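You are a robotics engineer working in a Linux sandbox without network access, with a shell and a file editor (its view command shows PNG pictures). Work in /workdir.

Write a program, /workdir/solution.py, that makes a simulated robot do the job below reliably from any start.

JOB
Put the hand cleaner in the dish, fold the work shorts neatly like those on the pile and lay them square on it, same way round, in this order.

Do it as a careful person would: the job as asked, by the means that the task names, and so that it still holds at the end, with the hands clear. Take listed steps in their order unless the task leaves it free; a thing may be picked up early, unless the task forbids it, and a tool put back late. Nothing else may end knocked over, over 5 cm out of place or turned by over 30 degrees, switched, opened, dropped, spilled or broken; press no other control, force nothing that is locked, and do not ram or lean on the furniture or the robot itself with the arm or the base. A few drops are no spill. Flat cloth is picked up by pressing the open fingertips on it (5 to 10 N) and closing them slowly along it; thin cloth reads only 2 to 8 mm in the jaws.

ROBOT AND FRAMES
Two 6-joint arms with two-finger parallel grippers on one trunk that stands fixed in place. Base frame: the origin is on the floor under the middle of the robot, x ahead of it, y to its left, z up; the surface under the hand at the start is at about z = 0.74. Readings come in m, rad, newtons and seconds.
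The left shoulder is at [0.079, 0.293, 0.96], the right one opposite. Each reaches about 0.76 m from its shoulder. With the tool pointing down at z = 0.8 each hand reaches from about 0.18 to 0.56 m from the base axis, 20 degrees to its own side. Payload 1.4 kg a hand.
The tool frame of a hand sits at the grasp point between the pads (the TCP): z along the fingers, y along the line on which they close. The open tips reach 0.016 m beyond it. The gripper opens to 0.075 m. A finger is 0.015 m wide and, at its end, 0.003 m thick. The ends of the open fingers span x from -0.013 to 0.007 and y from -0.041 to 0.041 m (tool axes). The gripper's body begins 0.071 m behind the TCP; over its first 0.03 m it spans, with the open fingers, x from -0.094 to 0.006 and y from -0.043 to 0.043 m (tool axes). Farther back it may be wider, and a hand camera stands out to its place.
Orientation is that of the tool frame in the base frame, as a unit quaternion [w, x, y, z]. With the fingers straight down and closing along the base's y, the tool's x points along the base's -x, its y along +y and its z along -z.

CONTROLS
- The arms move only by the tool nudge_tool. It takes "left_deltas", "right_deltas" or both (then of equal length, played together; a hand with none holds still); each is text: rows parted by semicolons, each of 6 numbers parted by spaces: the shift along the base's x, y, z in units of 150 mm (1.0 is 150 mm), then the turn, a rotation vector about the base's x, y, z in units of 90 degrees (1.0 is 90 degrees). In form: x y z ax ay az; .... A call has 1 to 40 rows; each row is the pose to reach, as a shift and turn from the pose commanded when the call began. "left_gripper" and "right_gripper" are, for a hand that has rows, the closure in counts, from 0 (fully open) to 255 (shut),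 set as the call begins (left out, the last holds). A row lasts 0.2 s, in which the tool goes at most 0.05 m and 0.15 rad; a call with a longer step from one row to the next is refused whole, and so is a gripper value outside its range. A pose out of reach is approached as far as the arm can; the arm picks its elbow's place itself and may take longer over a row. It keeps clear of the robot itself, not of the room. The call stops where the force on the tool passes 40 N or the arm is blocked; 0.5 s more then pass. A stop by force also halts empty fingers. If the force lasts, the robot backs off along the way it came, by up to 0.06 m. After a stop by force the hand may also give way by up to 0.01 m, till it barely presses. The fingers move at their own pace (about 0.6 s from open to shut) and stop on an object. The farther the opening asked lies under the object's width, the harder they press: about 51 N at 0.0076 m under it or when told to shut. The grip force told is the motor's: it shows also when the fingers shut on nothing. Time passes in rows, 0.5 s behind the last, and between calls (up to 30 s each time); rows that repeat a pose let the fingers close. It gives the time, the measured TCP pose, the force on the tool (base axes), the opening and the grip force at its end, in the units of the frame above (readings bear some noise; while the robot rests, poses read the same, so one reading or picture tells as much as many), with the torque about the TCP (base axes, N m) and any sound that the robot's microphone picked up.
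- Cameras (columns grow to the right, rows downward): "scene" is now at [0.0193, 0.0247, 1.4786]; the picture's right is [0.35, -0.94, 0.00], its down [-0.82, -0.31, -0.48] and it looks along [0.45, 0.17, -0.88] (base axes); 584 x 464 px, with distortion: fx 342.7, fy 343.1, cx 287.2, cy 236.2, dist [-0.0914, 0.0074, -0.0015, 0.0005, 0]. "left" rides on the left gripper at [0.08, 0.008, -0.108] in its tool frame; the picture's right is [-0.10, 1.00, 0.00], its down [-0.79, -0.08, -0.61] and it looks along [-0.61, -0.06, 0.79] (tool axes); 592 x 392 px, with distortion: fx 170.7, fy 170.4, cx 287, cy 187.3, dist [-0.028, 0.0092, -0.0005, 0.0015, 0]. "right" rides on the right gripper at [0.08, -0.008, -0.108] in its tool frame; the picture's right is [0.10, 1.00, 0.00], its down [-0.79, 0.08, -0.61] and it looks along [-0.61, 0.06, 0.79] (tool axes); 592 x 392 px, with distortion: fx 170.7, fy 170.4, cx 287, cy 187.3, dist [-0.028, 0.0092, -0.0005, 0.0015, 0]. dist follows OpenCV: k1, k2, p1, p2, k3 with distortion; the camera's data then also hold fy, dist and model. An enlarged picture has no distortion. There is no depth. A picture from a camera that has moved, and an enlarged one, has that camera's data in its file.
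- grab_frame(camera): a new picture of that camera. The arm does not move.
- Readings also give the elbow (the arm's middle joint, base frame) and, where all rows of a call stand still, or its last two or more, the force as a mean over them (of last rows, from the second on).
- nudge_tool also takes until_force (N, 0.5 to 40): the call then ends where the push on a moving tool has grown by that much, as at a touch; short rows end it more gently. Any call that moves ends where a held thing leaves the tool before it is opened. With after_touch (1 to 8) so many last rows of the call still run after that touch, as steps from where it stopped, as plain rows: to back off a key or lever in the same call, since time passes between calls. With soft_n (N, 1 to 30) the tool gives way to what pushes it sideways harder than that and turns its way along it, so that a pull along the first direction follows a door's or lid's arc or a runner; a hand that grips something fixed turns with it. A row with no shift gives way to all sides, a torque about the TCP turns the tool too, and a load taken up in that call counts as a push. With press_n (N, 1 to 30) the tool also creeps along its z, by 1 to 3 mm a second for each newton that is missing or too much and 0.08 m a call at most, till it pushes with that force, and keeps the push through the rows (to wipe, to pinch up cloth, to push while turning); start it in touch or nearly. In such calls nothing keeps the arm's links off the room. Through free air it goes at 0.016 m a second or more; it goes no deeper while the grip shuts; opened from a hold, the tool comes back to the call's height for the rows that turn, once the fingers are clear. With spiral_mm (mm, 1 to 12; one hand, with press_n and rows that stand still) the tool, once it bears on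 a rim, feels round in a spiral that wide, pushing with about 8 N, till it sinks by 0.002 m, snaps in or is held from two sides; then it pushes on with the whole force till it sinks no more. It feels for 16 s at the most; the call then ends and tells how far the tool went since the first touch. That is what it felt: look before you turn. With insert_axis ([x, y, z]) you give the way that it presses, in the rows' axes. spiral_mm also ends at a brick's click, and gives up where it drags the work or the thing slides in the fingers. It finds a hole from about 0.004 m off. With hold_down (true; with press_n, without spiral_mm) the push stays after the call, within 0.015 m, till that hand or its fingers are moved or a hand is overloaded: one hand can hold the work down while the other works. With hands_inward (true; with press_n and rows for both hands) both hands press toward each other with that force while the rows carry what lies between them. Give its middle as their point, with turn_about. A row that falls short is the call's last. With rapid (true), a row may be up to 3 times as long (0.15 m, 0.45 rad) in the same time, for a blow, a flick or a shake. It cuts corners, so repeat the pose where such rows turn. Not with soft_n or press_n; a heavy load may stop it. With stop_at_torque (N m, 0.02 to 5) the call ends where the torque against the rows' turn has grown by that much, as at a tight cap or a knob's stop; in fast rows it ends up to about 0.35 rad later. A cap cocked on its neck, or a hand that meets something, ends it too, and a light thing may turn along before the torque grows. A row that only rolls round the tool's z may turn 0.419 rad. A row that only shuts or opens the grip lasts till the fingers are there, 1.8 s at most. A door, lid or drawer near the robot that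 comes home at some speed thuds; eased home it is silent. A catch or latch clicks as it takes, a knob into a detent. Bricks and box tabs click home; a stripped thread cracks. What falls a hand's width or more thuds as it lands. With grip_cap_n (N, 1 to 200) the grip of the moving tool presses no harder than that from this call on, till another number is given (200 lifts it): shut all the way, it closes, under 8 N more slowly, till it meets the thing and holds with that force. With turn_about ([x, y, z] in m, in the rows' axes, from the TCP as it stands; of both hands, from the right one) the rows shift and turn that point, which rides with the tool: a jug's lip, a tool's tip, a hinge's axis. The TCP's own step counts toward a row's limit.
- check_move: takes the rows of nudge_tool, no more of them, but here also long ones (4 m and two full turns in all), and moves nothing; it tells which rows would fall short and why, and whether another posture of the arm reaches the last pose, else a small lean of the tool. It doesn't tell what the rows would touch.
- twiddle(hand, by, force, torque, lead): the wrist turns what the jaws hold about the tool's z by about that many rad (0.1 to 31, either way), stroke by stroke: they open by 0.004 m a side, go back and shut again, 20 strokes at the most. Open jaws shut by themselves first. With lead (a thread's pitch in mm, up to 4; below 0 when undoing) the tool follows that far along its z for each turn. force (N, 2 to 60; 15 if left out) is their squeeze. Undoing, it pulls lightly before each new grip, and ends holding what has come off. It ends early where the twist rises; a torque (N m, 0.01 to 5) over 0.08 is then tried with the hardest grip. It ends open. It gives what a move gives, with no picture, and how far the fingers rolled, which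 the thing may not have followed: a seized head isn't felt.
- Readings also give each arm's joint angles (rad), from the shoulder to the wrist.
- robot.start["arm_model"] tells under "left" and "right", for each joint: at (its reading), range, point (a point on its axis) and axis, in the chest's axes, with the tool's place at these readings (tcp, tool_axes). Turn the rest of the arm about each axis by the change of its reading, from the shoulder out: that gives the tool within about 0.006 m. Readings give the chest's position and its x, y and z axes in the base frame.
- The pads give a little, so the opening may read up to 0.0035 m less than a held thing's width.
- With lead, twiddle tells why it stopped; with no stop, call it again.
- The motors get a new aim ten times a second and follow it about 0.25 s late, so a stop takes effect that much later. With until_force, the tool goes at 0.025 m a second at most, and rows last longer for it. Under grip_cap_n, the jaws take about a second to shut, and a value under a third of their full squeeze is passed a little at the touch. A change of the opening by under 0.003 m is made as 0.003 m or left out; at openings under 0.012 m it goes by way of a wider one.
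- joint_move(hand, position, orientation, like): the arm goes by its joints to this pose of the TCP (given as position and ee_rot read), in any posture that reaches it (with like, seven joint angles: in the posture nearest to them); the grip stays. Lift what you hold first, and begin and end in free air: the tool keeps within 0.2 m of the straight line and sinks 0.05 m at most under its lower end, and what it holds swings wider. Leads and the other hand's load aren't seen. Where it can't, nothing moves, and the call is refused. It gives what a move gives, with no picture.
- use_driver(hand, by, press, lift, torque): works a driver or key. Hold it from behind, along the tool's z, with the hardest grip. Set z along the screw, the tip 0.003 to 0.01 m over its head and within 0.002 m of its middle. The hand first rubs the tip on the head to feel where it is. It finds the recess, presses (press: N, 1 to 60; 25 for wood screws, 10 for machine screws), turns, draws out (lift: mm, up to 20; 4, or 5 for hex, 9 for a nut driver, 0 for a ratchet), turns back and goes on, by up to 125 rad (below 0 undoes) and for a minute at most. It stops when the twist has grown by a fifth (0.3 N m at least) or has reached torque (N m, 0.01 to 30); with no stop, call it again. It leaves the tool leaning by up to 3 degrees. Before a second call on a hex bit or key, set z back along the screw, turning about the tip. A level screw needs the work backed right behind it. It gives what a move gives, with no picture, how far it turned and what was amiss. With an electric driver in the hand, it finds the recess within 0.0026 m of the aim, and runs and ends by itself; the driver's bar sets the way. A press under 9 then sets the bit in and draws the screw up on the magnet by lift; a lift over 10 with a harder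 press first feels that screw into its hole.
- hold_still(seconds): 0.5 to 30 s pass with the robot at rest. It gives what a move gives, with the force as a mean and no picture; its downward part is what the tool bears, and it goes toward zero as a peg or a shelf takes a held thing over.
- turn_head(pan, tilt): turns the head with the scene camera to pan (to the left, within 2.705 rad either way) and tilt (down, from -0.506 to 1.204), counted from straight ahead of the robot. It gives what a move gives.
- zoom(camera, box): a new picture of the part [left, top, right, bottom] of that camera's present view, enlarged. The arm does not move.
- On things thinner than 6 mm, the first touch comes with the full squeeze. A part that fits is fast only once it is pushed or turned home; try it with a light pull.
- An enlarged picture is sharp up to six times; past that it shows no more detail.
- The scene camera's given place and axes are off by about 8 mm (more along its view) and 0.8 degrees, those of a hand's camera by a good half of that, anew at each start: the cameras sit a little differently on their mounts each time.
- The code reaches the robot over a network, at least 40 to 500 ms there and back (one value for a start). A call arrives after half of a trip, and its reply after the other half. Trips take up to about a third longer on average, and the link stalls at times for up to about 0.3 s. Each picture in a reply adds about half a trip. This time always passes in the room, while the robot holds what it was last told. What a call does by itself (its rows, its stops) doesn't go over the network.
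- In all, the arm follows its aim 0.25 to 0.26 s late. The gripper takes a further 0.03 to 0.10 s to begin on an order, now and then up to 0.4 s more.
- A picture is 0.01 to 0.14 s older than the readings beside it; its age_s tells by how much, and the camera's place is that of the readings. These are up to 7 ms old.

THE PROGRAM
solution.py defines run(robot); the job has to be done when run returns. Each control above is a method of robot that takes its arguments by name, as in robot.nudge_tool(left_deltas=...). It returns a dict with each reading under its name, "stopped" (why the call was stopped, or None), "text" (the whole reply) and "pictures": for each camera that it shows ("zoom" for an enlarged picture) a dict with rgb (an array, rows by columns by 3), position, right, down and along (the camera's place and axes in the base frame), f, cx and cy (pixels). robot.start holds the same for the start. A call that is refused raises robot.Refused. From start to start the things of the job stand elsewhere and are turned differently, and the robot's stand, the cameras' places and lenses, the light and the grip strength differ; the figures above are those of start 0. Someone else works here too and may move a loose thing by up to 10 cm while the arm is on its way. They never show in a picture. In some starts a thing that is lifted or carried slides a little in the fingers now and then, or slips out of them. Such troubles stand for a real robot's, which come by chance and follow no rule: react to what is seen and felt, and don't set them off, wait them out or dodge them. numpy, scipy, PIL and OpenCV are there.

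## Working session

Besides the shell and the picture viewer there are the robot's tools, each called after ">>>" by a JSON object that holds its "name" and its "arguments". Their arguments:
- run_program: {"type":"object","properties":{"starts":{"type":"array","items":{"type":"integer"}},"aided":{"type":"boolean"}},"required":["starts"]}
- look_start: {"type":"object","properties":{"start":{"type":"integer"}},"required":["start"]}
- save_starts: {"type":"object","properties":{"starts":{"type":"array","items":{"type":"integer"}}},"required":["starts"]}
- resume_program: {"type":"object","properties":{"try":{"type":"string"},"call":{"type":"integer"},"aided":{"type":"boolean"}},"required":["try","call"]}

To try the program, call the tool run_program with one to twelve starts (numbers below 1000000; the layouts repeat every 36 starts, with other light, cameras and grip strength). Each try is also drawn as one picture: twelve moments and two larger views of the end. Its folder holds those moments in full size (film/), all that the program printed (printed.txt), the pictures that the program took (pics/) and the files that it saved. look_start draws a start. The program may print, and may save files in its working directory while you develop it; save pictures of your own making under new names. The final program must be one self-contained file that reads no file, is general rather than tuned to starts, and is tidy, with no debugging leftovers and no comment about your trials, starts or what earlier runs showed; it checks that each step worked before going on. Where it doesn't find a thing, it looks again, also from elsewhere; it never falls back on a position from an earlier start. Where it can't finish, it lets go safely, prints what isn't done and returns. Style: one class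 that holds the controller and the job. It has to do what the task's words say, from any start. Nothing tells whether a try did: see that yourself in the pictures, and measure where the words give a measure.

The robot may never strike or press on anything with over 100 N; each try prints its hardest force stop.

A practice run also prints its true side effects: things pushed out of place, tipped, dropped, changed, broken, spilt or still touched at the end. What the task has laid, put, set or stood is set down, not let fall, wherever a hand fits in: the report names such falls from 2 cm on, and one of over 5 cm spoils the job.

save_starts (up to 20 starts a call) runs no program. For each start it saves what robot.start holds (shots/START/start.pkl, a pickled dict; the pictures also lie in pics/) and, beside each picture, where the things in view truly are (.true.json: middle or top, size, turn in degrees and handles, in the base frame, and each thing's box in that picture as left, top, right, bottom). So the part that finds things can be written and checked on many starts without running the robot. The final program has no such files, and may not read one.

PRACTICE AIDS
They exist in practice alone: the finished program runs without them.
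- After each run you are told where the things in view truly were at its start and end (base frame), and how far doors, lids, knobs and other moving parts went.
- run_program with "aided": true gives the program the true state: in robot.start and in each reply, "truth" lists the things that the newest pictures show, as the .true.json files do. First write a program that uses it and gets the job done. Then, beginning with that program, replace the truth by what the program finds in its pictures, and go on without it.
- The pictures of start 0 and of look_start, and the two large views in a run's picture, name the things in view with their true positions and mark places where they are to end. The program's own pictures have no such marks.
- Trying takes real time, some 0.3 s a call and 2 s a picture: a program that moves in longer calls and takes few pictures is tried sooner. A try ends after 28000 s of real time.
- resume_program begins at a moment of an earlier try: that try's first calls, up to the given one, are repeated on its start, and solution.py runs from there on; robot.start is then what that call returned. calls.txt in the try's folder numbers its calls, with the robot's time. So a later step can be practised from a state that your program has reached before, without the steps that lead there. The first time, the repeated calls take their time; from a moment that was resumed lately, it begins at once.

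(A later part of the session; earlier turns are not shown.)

```bash
cd /workdir; ls; wc -l src/*.py dev/*.py; cat src/1_core.py
```

```text
__pycache__
dev
pics
runs
shots
solution.py
src
start0
  235 src/1_core.py
  288 src/2_vision.py
  151 src/3_cloth.py
  103 src/4_jar.py
  175 dev/base.py
   13 dev/c1.py
   26 dev/e1.py
    6 dev/e2.py
   29 dev/e3.py
    7 dev/e4.py
   58 dev/expbase.py
   16 dev/k2.py
   15 dev/k3.py
   18 dev/k4.py
   31 dev/kin.py
    6 dev/last.py
   14 dev/off.py
    8 dev/s.py
   12 dev/t1.py
   12 dev/t2.py
   21 dev/t3.py
   29 dev/t4.py
   16 dev/t5.py
   17 dev/t6.py
    7 dev/t7.py
   38 dev/v1.py
   49 dev/v2.py
   12 dev/v3.py
   14 dev/v4.py
   23 dev/v5.py
   40 dev/viz.py
    7 dev/z.py
 1496 total
"""Put the hand cleaner in the dish, then fold the work shorts and lay them on the pile."""
import re

import cv2
import numpy as np
from scipy import ndimage, optimize
from scipy.spatial.transform import Rotation

HANDS = ("left", "right")
UP = np.array([0.0, 0.0, 1.0])
RING = np.array([[np.cos(angle), np.sin(angle), 0] for angle in np.radians(np.arange(0, 360, 15))])
JOINTS = [0, 1, 3, 4, 5, 6]     # the entries of the joint readings that move
TIP = 0.016                     # from the TCP to the fingertips
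WIDE = 0.075                    # the widest opening

TABLE = 0.74
CLOTH_TOP = TABLE + 0.004
PILE_TOP = TABLE + 0.032
DISH_FLOOR, DISH_RIM = TABLE + 0.004, TABLE + 0.02
DISH_HALF = np.array([0.055, 0.05])
JAR_RADIUS, JAR_HEIGHT = 0.0265, 0.052
JAR_GRIP = 0.036                # the height above its foot at which the hand cleaner is held

# The left half of the flat shorts: (from the hem, from the centre line), crotch first.
HALF = np.array([[191, 0], [179, 12], [158, 18], [0, 35], [0, 317], [167, 303], [192, 287], [248, 281],
                 [300, 267], [348, 249], [398, 226], [445, 200], [485, 197], [481, 150], [481, 0]]) / 1000
OUTLINE = np.r_[HALF, HALF[-2:0:-1] * [1, -1]]
LENGTH = 0.481
FOLDED_LENGTH, FOLDED_WIDTH = 0.272, 0.317
FOLD_AT = 0.21                  # how far from the hem the shorts are folded across
FOLD_ROLL = 0.012               # the width that the round of the lengthwise fold takes up
HOLDS = 0.001                   # the least opening of fingers that hold cloth

# Top views of the table: the x of each row and the y of each column.
CELL = 0.002
GRID = np.dstack(np.meshgrid(np.arange(0.08, 0.96, CELL), np.arange(-0.70, 0.82, CELL), indexing="ij"))


class Job:
    """Controller and job. A pose is (fingertip place, tool axes); a frame is (x, y, yaw) on the table."""

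    def __init__(self, robot):
        self.robot = robot
        self.state = robot.start
        self.arms = {hand: self.read_arm(robot.start, hand) for hand in HANDS}
        self.shift = {hand: np.zeros(3) for hand in HANDS}      # true fingertip place less the one read
        self.skew = {hand: np.eye(3) for hand in HANDS}         # true tool axes in those read
        self.mount = {hand: None for hand in HANDS}             # error of the hand camera's place, tool axes
        self.head_error = np.zeros(6)                           # turn and shift of the scene camera
        self.scene = self.shorts = self.pile = None
        self.landmarks = []
        for hand in HANDS:
            self.fit_mount(hand, self.prepare(robot.start["pictures"][hand]))

    # ---------------------------------------------------------------- geometry

    @staticmethod
    def turn(vector):
        return cv2.Rodrigues(np.array(vector, float))[0]

    @staticmethod
    def between(first, second):
        """The rotation vector that takes the first axes to the second."""
        return Rotation.from_matrix(second @ first.T).as_rotvec()

    @staticmethod
    def attitude(heading, pitch=0.0, lean=0.0):
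        """Tool axes from degrees: fingers down, closing across the heading, then pitched along it and leant left."""
        return Rotation.from_euler("ZXY", [heading, lean, -pitch], degrees=True).as_matrix() @ np.diag([-1.0, 1, -1])

    @staticmethod
    def along(heading):
        return np.array([np.cos(np.radians(heading)), np.sin(np.radians(heading)), 0.0])

    def spot(self, frame, u, v, z):
        """The place that lies u along and v to the left in a frame."""
        return np.array([frame[0], frame[1], z]) + u * self.along(frame[2]) + v * self.along(frame[2] + 90)

    def local(self, frame, points):
        """The (u, v) of places in a frame."""
        axes = np.array([self.along(frame[2])[:2], self.along(frame[2] + 90)[:2]])
        return (points[..., :2] - frame[:2]) @ axes.T

    def bearing(self, hand, place):
        """Direction in degrees and distance of a place from an arm's base."""
        x, y = place[:2] - self.arms[hand]["point"][0, :2]
        return np.degrees(np.arctan2(y, x)), np.hypot(x, y)

    # -------------------------------------------------------------- kinematics

    @staticmethod
    def read_arm(start, hand):
        model, chest = start["arm_model"][hand], np.array(start["chest position"])
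        arm = {key: np.array(model[key])[JOINTS] for key in ("at", "range", "point", "axis")}
        arm["point"] += chest
        arm["axis"] /= np.linalg.norm(arm["axis"], axis=1)[:, None]
        arm["range"] += [0.09, -0.09]
        arm["range"][2] = 0.7, 2.75     # the elbow stays short of stretched and of folded
        arm["axes"] = Rotation.from_matrix(np.array(model["tool_axes"]).T).as_matrix()
        arm["tip"] = np.array(model["tcp"]) + chest + TIP * arm["axes"][:, 2]
        return arm

    def forward(self, hand, joints):
        """Fingertip place, tool axes and Jacobian at these joint angles."""
        arm = self.arms[hand]
        turn, shift, points, axes = np.eye(3), np.zeros(3), [], []
        for point, axis, change in zip(arm["point"], arm["axis"], joints - arm["at"]):
            points.append(turn @ point + shift)
            axes.append(turn @ axis)
            step = self.turn(axis * change)
            shift = shift + turn @ (point - step @ point)
            turn = turn @ step
        tip = turn @ arm["tip"] + shift
        return tip, turn @ arm["axes"], np.c_[np.cross(axes, tip - points), axes].T

    def nearest(self, hand, pose, joints):
        """The pose in reach that keeps the fingertips' place and gives up as little of the attitude as it can."""
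        low, high = self.arms[hand]["range"].T
        weight = np.repeat([50.0, 1.0], 3)
        joints = np.clip(joints, low, high)
        for _ in range(60):
            tip, axes, jacobian = self.forward(hand, joints)
            error = weight * np.r_[pose[0] - tip, self.between(axes, pose[1])]
            jacobian, free = weight[:, None] * jacobian, np.ones(6, bool)
            while True:
                used = jacobian * free
                step = np.linalg.solve(used.T @ used + 0.02 * np.eye(6), used.T @ error)
                barred = (joints <= low) & (step < 0) | (joints >= high) & (step > 0)
                if not barred.any():
                    break
                free &= ~barred
            if np.abs(step).max() < 3e-4:
                break
            joints = np.clip(joints + step * min(1.0, 0.15 / np.abs(step).max()), low, high)
        return (tip, axes), joints

    # ------------------------------------------------------------------ motion

    def read_pose(self, hand):
        w, x, y, z = self.state[hand + "_ee_rot"]
        axes = Rotation.from_quat([x, y, z, w]).as_matrix()
        return np.array(self.state[hand + "_position"]) + TIP * axes[:, 2], axes

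    def pose(self, hand):
        """Where the hand is believed to be: its readings with what its camera last showed of their error."""
        tip, axes = self.read_pose(hand)
        return tip + self.shift[hand], axes @ self.skew[hand]

    def opening(self, hand):
        return self.state[hand + "_opening"]

    def subdivide(self, paths, step, angle):
        """Paths of equal length, from their second pose on, in steps no longer than these."""
        rows = {hand: [] for hand in paths}
        for legs in zip(*(zip(path, path[1:]) for path in paths.values())):
            turns = [self.between(a[1], b[1]) for a, b in legs]
            lengths = [np.linalg.norm(b[0] - a[0]) / step for a, b in legs]
            count = int(max(lengths + [np.linalg.norm(turn) / angle for turn in turns])) + 1
            for hand, (a, b), turn in zip(paths, legs, turns):
                rows[hand] += [(a[0] + t * (b[0] - a[0]), self.turn(t * turn) @ a[1])
                               for t in np.arange(1, count + 1) / count]
        return rows

    def feasible(self, hand, path):
        joints = np.array(self.state[hand + "_joint angles"])[JOINTS]
        poses = []
        for pose in path:
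            pose, joints = self.nearest(hand, pose, joints)
            poses.append(pose)
        return poses

    def send(self, rows, opening=None, **options):
        """One call. Rows count from the pose that is read, so the arm's present sag is carried along."""
        for hand, poses in rows.items():
            start, start_axes = self.read_pose(hand)
            deltas = [np.r_[(tip - start - TIP * (axes - start_axes)[:, 2]) / 0.15,
                            self.between(start_axes, axes) / (np.pi / 2)] for tip, axes in poses]
            options[hand + "_deltas"] = "; ".join(" ".join("%.5f" % v for v in row) for row in deltas)
            if opening is not None:
                options[hand + "_gripper"] = int(255 * (1 - opening / WIDE))
        self.state = self.robot.nudge_tool(**options)

    def move(self, goals, speed=0.22, opening=None):
        """Take the hands together through their poses (one, or a list), at m/s. True if they came through."""
        paths = {}
        for hand, goal in goals.items():
            poses = goal if isinstance(goal, list) else [goal]
            paths[hand] = [self.read_pose(hand)] + [(tip - self.shift[hand], axes @ self.skew[hand].T)
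                                                    for tip, axes in poses]
        step = 0.2 * speed
        paths = {hand: self.feasible(hand, path) for hand, path in self.subdivide(paths, step, 0.14).items()}
        for _ in range(6):
            rows = self.subdivide({hand: [self.read_pose(hand)] + path for hand, path in paths.items()}, 0.047, 0.147)
            self.send({hand: poses[:40] for hand, poses in rows.items()}, opening)
            if self.state["stopped"]:
                return False
            short = re.search(r"out of reach.*?row (\d+)", self.state["text"])
            paths = {hand: poses[int(short.group(1)) if short else 40:] for hand, poses in rows.items()}
            if not all(paths.values()):
                return not short
        return False

    def miss(self, hand, goal):
        """How far the hand is from the nearest pose in reach; a turn counts as the way of a point 0.12 m off."""
        goal = self.feasible(hand, [(goal[0] - self.shift[hand], goal[1] @ self.skew[hand].T)])[0]
        tip, axes = self.read_pose(hand)
        return max(np.linalg.norm(goal[0] - tip), 0.12 * np.linalg.norm(self.between(axes, goal[1])))

    def settle(self, goals, within=0.003):
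        """Work off what friction and sag leave between the hands and their poses."""
        for _ in range(4):
            goals = {hand: goal for hand, goal in goals.items() if self.miss(hand, goal) > within}
            if not goals or not self.move(goals, 0.1):
                break

    def stay(self, hands, rows, opening=None, **options):
        self.send({hand: [self.read_pose(hand)] * rows for hand in hands}, opening, **options)

    def rise(self, hands, height, speed=0.15, opening=None):
        return self.move({hand: (self.pose(hand)[0] + height * UP, self.pose(hand)[1]) for hand in hands},
                         speed, opening)

    def park(self, hands=HANDS):
        """Lift the hands out of the scene camera's way."""
        goals = {}
        for hand in hands:
            side = 1 if hand == "left" else -1
            tip, axes = self.pose(hand)
            if tip[2] < 1.12 or side * tip[1] < 0.3:
                first = np.array([np.clip(tip[0], 0.33, 0.55), tip[1], max(tip[2], 0.88)])
                goals[hand] = [(first, axes), (np.array([0.38, 0.31 * side, 1.02]), self.attitude(0, 30)),
                               (np.array([0.40, 0.35 * side, 1.2]), self.attitude(8 * side, 70))]
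        if goals:
            self.move(goals)
```

```bash
cd /workdir; cat src/2_vision.py
```

```text
    # ------------------------------------------------------------------ vision

    def prepare(self, picture):
        """A picture with its blueness (tint, 0 on what is grey) and brightness."""
        view = {key: np.array(value) if isinstance(value, list) else value for key, value in picture.items()}
        smooth = cv2.GaussianBlur(view["rgb"].astype(np.float32), (0, 0), 0.6)
        tint, light = np.log((smooth[..., 2] + 10) / (smooth[..., 0] + 10)), smooth.mean(2)
        grey = tint[(light > min(100, np.percentile(light, 70))) & (tint < 0.06)]
        view.update(tint=tint - (np.median(grey) if grey.size else 0), light=light)
        return view

    @staticmethod
    def moved(view, turn, shift, about):
        axes = {key: turn @ view[key] for key in ("right", "down", "along")}
        return dict(view, position=about + shift + turn @ (view["position"] - about), **axes)

    @staticmethod
    def lens(view):
        return np.array([[view["f"], 0, view["cx"]], [0, view["fy"], view["cy"]], [0, 0, 1]]), view["dist"]

    @staticmethod
    def project(view, points):
        offset = points - view["position"]
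        depth = np.maximum(offset @ view["along"], 1e-3)
        x, y = (np.clip(offset @ view[axis] / depth, -2.4, 2.4) for axis in ("right", "down"))
        k1, k2, p1, p2, k3 = view["dist"]
        r = x * x + y * y
        gain = 1 + r * (k1 + r * (k2 + r * k3))
        return np.stack([view["cx"] + view["f"] * (x * gain + 2 * p1 * x * y + p2 * (r + 2 * x * x)),
                         view["cy"] + view["fy"] * (y * gain + 2 * p2 * x * y + p1 * (r + 2 * y * y))], -1)

    def rays(self, view, pixels):
        flat = cv2.undistortPoints(np.array(pixels, float).reshape(-1, 1, 2), *self.lens(view))[:, 0]
        return flat[:, :1] * view["right"] + flat[:, 1:] * view["down"] + view["along"]

    @staticmethod
    def land(origin, rays, z):
        return origin + rays * (z - origin[2]) / np.minimum(rays[:, 2:], -1e-3)

    def top_view(self, view, image, z):
        pixels = self.project(view, np.dstack([GRID, np.full(GRID.shape[:2], z)])).astype(np.float32)
        return cv2.remap(image.astype(np.float32), pixels[..., 0], pixels[..., 1], cv2.INTER_LINEAR)

    @staticmethod
    def lookup(field, points):
        cells = np.moveaxis((points[..., :2] - GRID[0, 0]) / CELL, -1, 0)
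        return ndimage.map_coordinates(field, cells, order=1, mode="nearest")

    @staticmethod
    def distances(mask):
        """The distance from a mask's rim, negative within it."""
        outside, inside = ndimage.distance_transform_edt(~mask), ndimage.distance_transform_edt(mask)
        return CELL * np.where(mask, 0.5 - inside, outside - 0.5)

    @staticmethod
    def off_polygon(polygon, points):
        """The distance from a clockwise polygon, negative within it."""
        sides, offsets = np.roll(polygon, -1, 0) - polygon, points[:, None] - polygon
        share = np.clip((offsets * sides).sum(-1) / (sides * sides).sum(-1), 0, 1)
        gaps = np.linalg.norm(offsets - share[..., None] * sides, axis=-1)
        side, each = gaps.argmin(1), np.arange(len(points))
        cross = sides[side, 0] * offsets[each, side, 1] - sides[side, 1] * offsets[each, side, 0]
        return gaps[each, side] * np.sign(cross)

    @staticmethod
    def blobs(mask, least):
        """The connected parts of a mask, largest first."""
        labels, _ = ndimage.label(mask)
        sizes = np.bincount(labels.ravel())
        return [labels == k for k in np.argsort(-sizes) if k and sizes[k] >= least]

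    @staticmethod
    def blue(view):
        return ndimage.binary_opening((view["tint"] > 0.18) & (view["light"] > 30), iterations=2)

    def cloth_edges(self, view):
        """Rays to where blue cloth ends against the bright table."""
        level = view["tint"] - 0.17
        bright = ndimage.maximum_filter(np.where(level < -0.08, view["light"], 0), 5)
        wanted = ndimage.binary_dilation(self.blue(view), iterations=2) & (bright > 0.55 * np.percentile(bright, 95))
        pixels = []
        for down, right in ((0, 1), (1, 0)):
            here, there = level[:-1, :-1], np.roll(level, (-down, -right), (0, 1))[:-1, :-1]
            row, column = np.nonzero((here * there < 0) & wanted[:-1, :-1])
            share = here[row, column] / (here - there)[row, column]
            pixels.append(np.c_[column + share * right, row + share * down])
        pixels = np.concatenate(pixels)
        return self.rays(view, pixels) if len(pixels) else np.zeros((0, 3))

    def look(self):
        """A new, corrected picture of the scene camera."""
        view = self.prepare(self.robot.grab_frame(camera="scene")["pictures"]["scene"])
        self.scene = self.moved(view, self.turn(self.head_error[:3]), self.head_error[3:], view["position"])
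        return self.scene

    def find_flat_shorts(self):
        """Fit the shorts' outline; its known shape also shows the error of the scene camera's tilt and height."""
        view = self.scene
        parts = self.blobs(self.top_view(view, self.blue(view), CLOTH_TOP) > 0.5, 0.15 / CELL ** 2)
        if not parts:
            return False
        rays = self.cloth_edges(view)
        rays = rays[self.lookup(self.distances(parts[0]), self.land(view["position"], rays, CLOTH_TOP)) < 0.01][::3]

        def misses(x):
            points = self.land(view["position"] + x[3:6], rays @ self.turn(x[:3]).T, CLOTH_TOP)
            return self.off_polygon(OUTLINE, self.local(x[6:9], points)) - x[9]

        centre = GRID[parts[0]].mean(0)
        x = min((np.r_[np.zeros(6), centre - 0.22 * self.along(yaw)[:2], yaw, 0] for yaw in range(-180, 180, 10)),
                key=lambda guess: np.minimum(np.abs(misses(guess)), 0.05).sum())
        for noise in (0.02, 0.002):
            x = optimize.least_squares(
                lambda x: np.r_[np.arcsinh(misses(x) / noise), x[:3] / 0.014, x[3:6] / 0.009, x[9] / 0.0005],
                x, x_scale=[0.01] * 8 + [1, 0.001]).x
        if np.percentile(np.abs(misses(x)), 70) > 0.003:
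            return False
        self.shorts = x[6:9]
        self.head_error += x[:6]
        self.scene = self.moved(view, self.turn(x[:3]), x[3:6], view["position"])
        return True

    def find_pile(self):
        """The frame of the pile's top garment: its near left corner, and the way to its waistband."""
        cloth = self.blue(self.scene) | (self.scene["tint"] < -0.5)
        low, high = (self.top_view(self.scene, cloth, z) > 0.5 for z in (CLOTH_TOP, PILE_TOP))
        flat = self.local(self.shorts, GRID)
        flat = (flat[..., 0] > -0.02) & (np.abs(flat[..., 1]) < self.half_width(flat[..., 0]) + 0.008)
        parts = [part for part in self.blobs(low & high & ~flat, 0.04 / CELL ** 2) if part.sum() < 0.11 / CELL ** 2]
        if not parts:
            return False
        footprint = parts[0]
        columns = np.nonzero(footprint.any(0))[0]
        columns = columns[int(0.5 * len(columns)):int(0.9 * len(columns))]
        far = GRID[len(GRID) - 1 - footprint[::-1, columns].argmax(0), columns]
        yaw = -np.degrees(np.arctan(np.polyfit(far[:, 1], far[:, 0], 1)[0]))
        frame = np.r_[far.mean(0), yaw]
        u, v = self.local(frame, GRID[footprint]).T
        self.pile = np.r_[self.spot(frame, -FOLDED_LENGTH + 0.004, v[np.abs(u + 0.1) < 0.05].max(), 0)[:2], yaw]
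        self.pile_mask = footprint
        return True

    @staticmethod
    def half_width(u):
        return np.interp(u, HALF[4:-2, 0], HALF[4:-2, 1])

    def line_image(self, view):
        """The sharp edges of grey things, each as the cosine and sine of twice its direction; shadows drop out."""
        down, right = np.gradient(view["light"] / np.percentile(view["light"], 90))
        steep = np.hypot(down, right)
        sharp = np.clip((steep - ndimage.grey_opening(steep, 5)) / 0.02, 0, 1)
        sharp[ndimage.binary_dilation(self.blue(view) | self.orange(view), iterations=3)] = 0
        twice = 2 * np.arctan2(right, -down)
        return np.dstack([sharp * np.cos(twice), sharp * np.sin(twice)]).astype(np.float32)

    def find_dish(self, view, near, radius, doubt):
        """The middle of the dish's floor: where its model, tried all about a place, lies best on the edges seen.

        The camera's height may be off by doubt, and its tilt by five times as many radians.
        """
        outward = np.array([[1, 0], [0, 1], [-1, 0], [0, -1]])
        square = outward[:, None] + np.linspace(-0.8, 0.8, 7)[:, None] * outward[:, None, ::-1]
        model = np.array([np.dstack([square * (DISH_HALF - inset), np.full((4, 7), z - DISH_FLOOR)])
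                          for inset, z in ((0.001, DISH_RIM), (0.001, TABLE), (0.007, DISH_FLOOR + 0.002))])

        def scores(x, lines):
            axes = (Rotation.from_rotvec(x[:, 3:] * [1, 1, 0]) * Rotation.from_rotvec(x[:, 3:] * [0, 0, 1])).as_matrix()
            pixels = self.project(view, x[:, None, :3] + model.reshape(-1, 3) @ axes.transpose(0, 2, 1))
            seen = cv2.remap(lines, pixels.astype(np.float32), None, cv2.INTER_LINEAR).reshape(-1, 3, 4, 7, 2).mean(3)
            way = (pixels[:, 6::7] - pixels[:, ::7]).reshape(-1, 3, 4, 2)
            twice = 2 * np.arctan2(way[..., 1], way[..., 0])
            rim, foot, floor = np.moveaxis(seen[..., 0] * np.cos(twice) + seen[..., 1] * np.sin(twice), 1, 0)
            facing = ((view["position"] - x[:, :3])[:, None] @ axes[..., :2] @ outward.T)[:, 0] > 0.05
            sides = np.sqrt(np.maximum(rim + np.where(facing, foot, floor), 0) / 2 + 0.01)
            edge_on = np.maximum(np.cos(twice[:, 0] - np.roll(twice[:, 0], 1, 1)).mean(1) - 0.4, 0)
            unlikely = (((x[:, 2:5] - [DISH_FLOOR, 0, 0]) / doubt / [1, 5, 5]) ** 2).sum(1)
            return sides.mean(1) - edge_on - 0.01 * unlikely

        random, lines = np.random.default_rng(0), self.line_image(view)
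        x = np.r_[near[:2], DISH_FLOOR, 0, 0, 0] + random.uniform(-1, 1, (30000, 6)) * [
            radius, radius, doubt, 5 * doubt, 5 * doubt, np.pi]
        pixel = np.linalg.norm(near - view["position"]) / view["f"]
        for step in np.geomspace(0.007, 0.0007, 14):
            x = x[np.argsort(-scores(x, cv2.GaussianBlur(lines, (0, 0), 0.5 + 0.6 * step / pixel)))[:200]]
            noise = step * np.array([1, 1, 50 * doubt, 400 * doubt, 400 * doubt, 20])
            x = np.r_[x, np.repeat(x, 12, 0) + noise * random.normal(size=(2400, 6))]
        self.dish_report = x[0], scores(x[:1], lines)[0], model
        return x[0] if scores(x[:1], lines)[0] > 0.63 else None

    @staticmethod
    def orange(view):
        return ndimage.binary_opening(view["tint"] < -0.55)

    def find_jar(self, view, z, slack):
        """The foot of the hand cleaner, from its orange outline; its height is z, give or take slack."""
        parts = [part for part in self.blobs(self.orange(view), 60)[:4] if np.percentile(view["tint"][part], 25) < -1]
        if not parts:
            return None
        pixels = np.argwhere(parts[0])[:, ::-1]
        model = np.r_[JAR_RADIUS * RING, (JAR_RADIUS + 0.001) * RING + JAR_HEIGHT * UP]
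        ray = self.rays(view, pixels.mean(0))[0]
        guess = view["position"] + ray * view["f"] * 0.055 / np.sqrt(len(pixels)) - JAR_HEIGHT / 2 * UP
        extents = (pixels @ RING[:, :2].T).max(0) + 0.3
        return optimize.least_squares(
            lambda foot: np.r_[np.arcsinh((self.project(view, foot + model) @ RING[:, :2].T).max(0) - extents),
                               3 * (foot[2] - z) / slack], guess, x_scale=0.01).x

    def fit_mount(self, hand, view):
        """Learn the error of a hand camera's place from where it shows the open fingertips."""
        tip, axes = self.read_pose(hand)
        ends = np.array([tip + axes @ [0.007, side * (self.opening(hand) / 2 + 0.0025), 0] for side in (-1, 1)])
        dark = (np.abs(view["tint"] + 0.1) < 0.3) & (view["light"] < 0.55 * np.percentile(view["light"], 92))
        seen = []
        for u, v in self.project(view, ends).round().astype(int):
            window = ndimage.binary_opening(dark[v - 20:v + 31, u - 20:u + 21], np.ones((2, 2)))
            fingers = [part for part in self.blobs(window, 30) if part[-1].any() and not part[0].any()]
            if not fingers:
                return
            row, column = np.nonzero(fingers[0])
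            seen.append([column[row <= row.min() + 2].mean() + u - 20, row.min() + v - 20.5])
        fit = optimize.least_squares(lambda x: np.r_[(self.project(view, ends - axes @ x) - seen).ravel(), x / 0.005],
                                     np.zeros(3), x_scale=0.01)
        if fit.cost < 8:
            self.mount[hand] = fit.x

    def peer(self, hand):
        """A new picture of a hand's camera, placed where that hand is believed to be."""
        view = self.prepare(self.robot.grab_frame(camera=hand)["pictures"][hand])
        if self.mount[hand] is None and self.opening(hand) > 0.07:
            self.fit_mount(hand, view)
        tip, axes = self.read_pose(hand)
        if self.mount[hand] is not None:
            view["position"] = view["position"] + axes @ self.mount[hand]
        return self.moved(view, axes @ self.skew[hand] @ axes.T, self.shift[hand], tip)

    def map_cloth(self, thickness):
        """Note the outlines of the pile and of the shorts, as thick as given, for the hands to find their way by."""
        blue = self.blue(self.scene)
        levels = (CLOTH_TOP, CLOTH_TOP + thickness)
        shorts = np.all([self.top_view(self.scene, blue, z) > 0.5 for z in levels], 0)
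        shorts &= ~ndimage.binary_dilation(self.pile_mask, iterations=8)
        self.shorts_mask = (self.blobs(shorts, 1) or [shorts])[0]
        self.landmarks = [(self.distances(self.shorts_mask), levels),
                          (self.distances(self.pile_mask), (CLOTH_TOP, PILE_TOP - 0.004))]
        light = self.top_view(self.scene, np.where(blue, 255, self.scene["light"]), CLOTH_TOP)
        self.hidden = ndimage.binary_dilation((light < 0.5 * np.percentile(light[light < 250], 90))
                                              & (GRID[..., 0] < 0.24), iterations=8).astype(float)

    def locate(self, hand, view=None):
        """Find where a hand truly is, by laying the cloth's edges in its picture on those of the scene camera."""
        view = view or self.peer(hand)
        tip, axes = self.pose(hand)
        lever, rays = view["position"] - tip, self.cloth_edges(view)
        points = self.land(view["position"], rays, CLOTH_TOP)
        ranges = np.linalg.norm(points - view["position"], axis=1)
        keep = np.nonzero((ranges < 0.55) & (self.lookup(self.hidden, points) < 0.5))[0]
        if len(keep) < 60:
            return False
        keep = keep[::1 + len(keep) // 300]
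        rays, noise = rays[keep], 0.001 + 0.005 * ranges[keep] ** 2 / (view["position"][2] - TABLE)

        def misses(x):
            turn = self.turn(x[:3])
            origin, turned = tip + x[3:] + turn @ lever, rays @ turn.T
            return np.min([self.lookup(field, self.land(origin, turned, z))
                           for field, levels in self.landmarks for z in levels], 0) / noise

        def cost(x, blur):
            lost = misses(x) / blur
            return np.r_[0.3 * np.sign(lost) * np.sqrt(np.log1p(lost ** 2)), x[:3] / 0.06, x[3:5] / 0.015,
                         (x[5] + self.shift[hand][2]) / 0.004]

        fits = []
        for roll, pitch in ((0, 0), (0.07, 0), (-0.07, 0), (0, 0.07), (0, -0.07)):
            x = np.r_[roll, pitch, np.zeros(4)]
            for blur in (8, 3, 1):
                x = optimize.least_squares(cost, x, args=(blur,), x_scale=[0.05] * 3 + [0.01] * 3, max_nfev=25).x
            fits.append((np.mean(np.abs(misses(x)) < 2), x))
            if fits[-1][0] > 0.92:
                break
        share, x = min(fits, key=lambda fit: np.sum(cost(fit[1], 1) ** 2))
        self.fit_report = (x, share, len(rays))
        if share < 0.7:
            return False
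        self.shift[hand] = self.shift[hand] + x[3:]
        self.skew[hand] = self.read_pose(hand)[1].T @ self.turn(x[:3]) @ axes
        return True
```

```bash
cd /workdir; cat src/3_cloth.py; cat src/4_jar.py
```

```text
    # ------------------------------------------------------------------- cloth

    def survey(self):
        """Find the flat shorts and the pile, turning the head further where they don't show whole."""
        self.park()
        for pan, tilt in ((0.08, 1.1), (0.28, 1.1), (-0.12, 1.1), (0.1, 0.9)):
            self.state = self.robot.turn_head(pan=pan, tilt=tilt)
            self.head_error = np.zeros(6)
            self.look()
            if self.find_flat_shorts() and self.find_pile():
                self.map_cloth(0)
                return True
        return False

    def find_halved_shorts(self):
        """Fit the lower half anew. Gives the line (slope, v at the hem) of the crease, which should be v = 0."""
        self.look()
        self.map_cloth(0.012)
        if self.shorts_mask.sum() < 0.08 / CELL ** 2:
            return None
        points = self.land(self.scene["position"], self.cloth_edges(self.scene), CLOTH_TOP)
        points = points[self.lookup(self.landmarks[0][0], points) < 0.008]
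        points = points[self.local(self.shorts, points)[:, 1] < -0.14]
        frame = self.shorts
        for noise in (0.02, 0.002):
            frame = optimize.least_squares(
                lambda x: np.arcsinh(self.off_polygon(OUTLINE, self.local(x, points)) / noise), frame,
                x_scale=[0.01, 0.01, 1], loss="cauchy").x
        self.shorts = frame
        u = np.arange(0.23, 0.44, 0.02)
        left = self.sides(frame, self.shorts_mask, u)[0]
        return np.polyfit(u, left + FOLD_ROLL, 1) if np.isfinite(left).all() else None

    def sides(self, frame, mask, u):
        """The v of a mask's left and right rim at each u of a frame, and nan where it has none."""
        v = np.arange(0.4, -0.45, -CELL)
        inside = self.lookup(mask.astype(float), np.array([self.spot(frame, each, v[:, None], 0) for each in u])) > 0.5
        rims = np.array([v[inside.argmax(1)], v[::-1][inside[:, ::-1].argmax(1)]])
        return np.where(inside.any(1), rims, np.nan)

    def hover(self, goals, opening):
        """Bring the open hands to just above these poses, correcting their way by their cameras."""
        def above(height):
            return {hand: (tip + height * UP, axes) for hand, (tip, axes) in goals.items()}

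        self.move(above(0.06), opening=WIDE)
        found = [self.locate(hand) for hand in goals]
        self.move(above(0.016), 0.12, opening)
        self.settle(above(0.014))
        return all(found)

    def pinch(self, goals, force):
        """Press the open fingertips on the cloth, close them along it and lift a little. Gives the openings."""
        press = dict(press_n=force, insert_axis=[0, 0, -1])
        self.move({hand: (tip - 0.0012 * force * UP, axes) for hand, (tip, axes) in goals.items()}, 0.04)
        self.stay(goals, 3, **press)
        self.stay(goals, 2, 0.0, grip_cap_n=200, **press)
        self.note("shut", goals)
        if min(self.state[hand + "_grip_force"] for hand in goals) < 25:
            self.stay(goals, 2, 0.0, grip_cap_n=45)
            self.note("again", goals)
        self.rise(goals, 0.03, 0.1)
        return [self.opening(hand) for hand in goals]

    def let_go(self, hands, aside=np.zeros(3)):
        """Open the fingers a little and draw them up out of the cloth."""
        self.stay(hands, 2, 0.03)
        self.move({hand: (self.pose(hand)[0] + 0.07 * UP + aside, self.pose(hand)[1]) for hand in hands}, 0.15)

    def flip_half(self, u=0.05, back=0.02):
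        """Peel the left half over by its hem corner, low and in a bow towards the waist, so that this rolls along."""
        yaw = self.shorts[2]
        width = self.half_width(u)
        grip = self.spot(self.shorts, u, width - 0.026, CLOTH_TOP), self.attitude(yaw)
        self.move({"left": [(np.array([0.38, 0.36, 1.0]), self.attitude(0, 25)), (grip[0] + [0.03, 0, 0.08], grip[1])]})
        for _ in range(4):
            self.hover({"left": grip}, 0.038)
            if self.pinch({"left": grip}, 8)[0] > HOLDS:
                break
        else:
            return False

        def carry(u, v, z, lean):
            place = self.spot(self.shorts, u, v, z)
            return place, self.attitude(yaw, np.interp(place[0], [0.2, 0.28], [-28, 0]), lean)

        bow = [carry(u + 0.1 * np.sin(angle), (width - 0.026) * np.cos(angle), TABLE + 0.017 + 0.075 * np.sin(angle),
                     min(30, 38 * angle)) for angle in np.radians([30, 45, 60, 90, 120, 140])]
        self.move({"left": bow}, 0.15)
        # Pinched in both plies, the hem unrolls beyond the fingers when let go; in one ply it trails them.
        end = width - (0.04 if self.opening("left") > 0.0024 else 0.012)
        self.move({"left": [carry(u + 0.015, -end, TABLE + 0.04, 30), carry(u - back, -end, TABLE + 0.028, 30)]}, 0.1)
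        self.note("laid", ["left"])
        held = self.opening("left") > HOLDS
        self.let_go(["left"], np.array([0.02, -0.02, 0]))
        self.park()
        return held

    def level_grip(self, hand, place, yaw):
        """Heading from the yaw and pitch, as near upright as reach allows, with which a hand closes along the yaw."""
        def cost(choice):
            axes = self.attitude(yaw + choice[0], choice[1])
            reached = self.nearest(hand, (place, axes), np.array([0, 0.5, 1.4, 1.0, 1.57, 0]))[0][1]
            return (10 * np.degrees(np.linalg.norm(self.between(axes, reached))) + 1.5 * abs(abs(choice[0]) - 90)
                    + abs(choice[1]) + 25 * (choice[0] > 0))

        return min([(heading, pitch) for heading in (-90, -80, -70, 80, 90) for pitch in range(-20, 31, 10)], key=cost)

    def take_up(self, opening=WIDE, force=12, u=FOLD_AT, left=-0.045, right=-0.25):
        """Pinch the halved shorts with both hands where they are to be folded across, and lift them till they hang."""
        places = {"left": self.spot(self.shorts, u, left, CLOTH_TOP + 0.006),
                  "right": self.spot(self.shorts, u, right, CLOTH_TOP + 0.006)}
        heading, pitch = self.level_grip("right", places["right"], self.shorts[2])
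        print("   right grip", heading, pitch)
        self.headings = {"left": -90, "right": heading}
        grips = {"left": (places["left"], self.attitude(self.shorts[2] - 90, 10)),
                 "right": (places["right"], self.attitude(self.shorts[2] + heading, pitch))}
        self.move({"left": [(np.array([0.38, 0.33, 1.0]), self.attitude(-10, 25)), (grips["left"][0] + [0, 0.02, 0.12], grips["left"][1])],
                   "right": [(np.array([0.38, -0.29, 1.0]), self.attitude(10, 25)), (grips["right"][0] + [0, -0.02, 0.12], grips["right"][1])]})
        self.hover(grips, opening)
        self.note("hover")
        openings = self.pinch(grips, force)
        self.note("pinched")
        self.grips = {hand: self.local(self.shorts, self.pose(hand)[0]) for hand in HANDS}
        return openings

    def span(self, frame, u, z, shift=0.0):
        """Poses for both hands that hold the fold across a frame."""
        poses = {}
        for hand in HANDS:
            place = self.spot(frame, u, self.grips[hand][1] + shift, z)
            pitch = np.interp(self.bearing(hand, place)[1], [0.42, 0.5, 0.6, 0.7], [10, 18, 36, 55]) if hand == "left" else 0
            poses[hand] = place, self.attitude(frame[2] + self.headings[hand], pitch, np.interp(place[0], [0.2, 0.235], [20, 0]) * np.sign(self.headings[hand]))
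        return poses

    def lay(self, path=((0.29, 1.05), (0.285, 1.02), (0.22, 0.95), (0.15, 0.88), (0.085, 0.82), (0.036, 0.787))):
        u = np.mean([grip[0] for grip in self.grips.values()])
        for z in (0.9, 1.05):
            self.move(self.span(self.shorts, u, z), 0.15)
        self.note("hung")
        start, end = self.spot(self.shorts, u, 0, 0), self.spot(self.pile, path[0][0], FOLD_ROLL, 0)
        for share in (0.4, 0.75, 1):
            frame = np.r_[(start + share * (end - start))[:2], self.shorts[2] + share * (self.pile[2] - self.shorts[2])]
            self.move(self.span(frame, 0, 1.05), 0.15)
        for u, z in path:
            goal = self.span(self.pile, u, z, FOLD_ROLL)
            self.move(goal, 0.1)
            if u in (path[0][0], path[-1][0]):
                self.settle(goal, 0.005)
                self.note("u%d" % (u * 1000))

    # ------------------------------------------------------------ hand cleaner

    def jar_and_dish(self):
        """The hand cleaner's foot and the dish's floor in the last scene picture, each None if it doesn't show."""
        foot = self.find_jar(self.scene, PILE_TOP, 1e-4)
        if foot is not None and self.lookup(self.distances(self.pile_mask), foot[None])[0] > -0.005:
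            foot = self.find_jar(self.scene, DISH_FLOOR, 1e-4)
        dish = self.find_dish(self.scene, self.spot(self.pile, 0.38, -0.03, DISH_FLOOR), 0.27, 0.001)
        return foot, None if dish is None else dish[:3]

    def take_jar(self, foot, pitch):
        """Grip the hand cleaner from above and behind, led by the hand's camera, and lift it off."""
        gap = 0.06
        self.move({"right": (np.array([0.38, -0.31, 1.02]), self.attitude(0, 30))}, opening=WIDE)
        for _ in range(8):
            bearing, distance = self.bearing("right", foot)
            axes = self.attitude(bearing - np.interp(distance, [0.24, 0.38], [55, 0]), pitch)
            goal = {"right": (foot + (JAR_GRIP + 0.8 * gap) * UP + (TIP - 0.003 - gap) * axes[:, 2], axes)}
            self.move(goal, 0.2 if gap > 0.05 else 0.08)
            self.settle(goal, 0.003 + 0.1 * gap)
            expected, foot = foot, self.find_jar(self.peer("right"), foot[2], 0.03)
            if foot is None:
                return False
            if np.linalg.norm(foot - expected) > 0.014 + 0.4 * gap:
                gap = 0.06
                self.rise(["right"], 0.04)
            elif gap:
                gap = 0.035 if gap > 0.05 else 0
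            else:
                self.stay(["right"], 3, 0.0)
                self.rise(["right"], 0.025, 0.08)
                return self.holds_jar()
        return False

    def holds_jar(self):
        return 0.04 < self.opening("right") < 0.062

    def carry_jar(self, goal, axes, held, speed):
        """Take the hand cleaner's foot to a place in short legs, which keep the arm's sag small."""
        tip, start = self.pose("right")
        for pose in self.subdivide({"right": [(tip, start), (goal - axes @ held, axes)]}, 0.13, 1)["right"]:
            self.move({"right": pose}, speed)
            if not self.holds_jar():
                return False
        self.settle({"right": pose}, 0.004)
        return self.holds_jar()

    def jar_in_hand(self, view):
        """The held hand cleaner's foot from the fingertips, in tool axes."""
        tip, axes = self.pose("right")
        foot = self.find_jar(view, tip[2] - 0.025, 0.05)
        return axes.T @ (tip * 0 - 0.025 * UP if foot is None else foot - tip)

    def stand_jar(self, dish, pitch):
        """Carry the hand cleaner low to the dish, aim anew by the hand's camera and set it on the dish's floor."""
        held = self.jar_in_hand(self.peer("right"))
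        for _ in range(4):
            bearing, distance = self.bearing("right", dish)
            axes = self.attitude(bearing, pitch)
            short = np.interp(distance, [0.68, 0.71], [0, 0.006]) * self.along(bearing)
            if not self.carry_jar(dish - short + 0.055 * UP, axes, held, 0.12):
                return False
            view, tip = self.peer("right"), self.pose("right")[0]
            held, seen = self.jar_in_hand(view), self.find_dish(view, dish, 0.11, 0.012)
            print("   dish seen", seen, self.dish_report[1], held)
            if seen is None:
                return False
            expected, dish = dish, tip + self.turn(-seen[3:] * [1, 1, 0]) @ (seen[:3] - tip)
            if np.linalg.norm(dish - expected) > 0.035:
                continue
            if not self.carry_jar(dish - short + 0.028 * UP, axes, held, 0.06):
                return False
            for _ in range(2):
                self.move({"right": (dish - short - 0.005 * UP - axes @ held, axes)}, 0.04)
                tip, reached = self.pose("right")
                height = (tip + reached @ held - dish)[2]
                print("   height", height)
                if height < 0.001:
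                    break
            if height < 0.011:
                return True
            self.rise(["right"], 0.03)
        return False

    def put_jar_in_dish(self):
        for _ in range(5):
            foot, dish = self.jar_and_dish()
            print("   jar, dish", foot, dish)
            if foot is None or dish is None:
                return False
            if np.linalg.norm(foot - dish) < 0.016:
                return True
            pitch = np.interp(self.bearing("right", dish)[1], [0.52, 0.6, 0.66, 0.71], [25, 35, 48, 58])
            if self.take_jar(foot, min(pitch, 50)):
                self.stand_jar(dish, pitch)
            self.stay(["right"], 3, 0.07)
            tip, axes = self.pose("right")
            self.move({"right": (tip + 0.05 * UP - 0.05 * axes[:, 2], axes)}, 0.1)
            self.park()
            if not self.survey():
                return False
        return False
```

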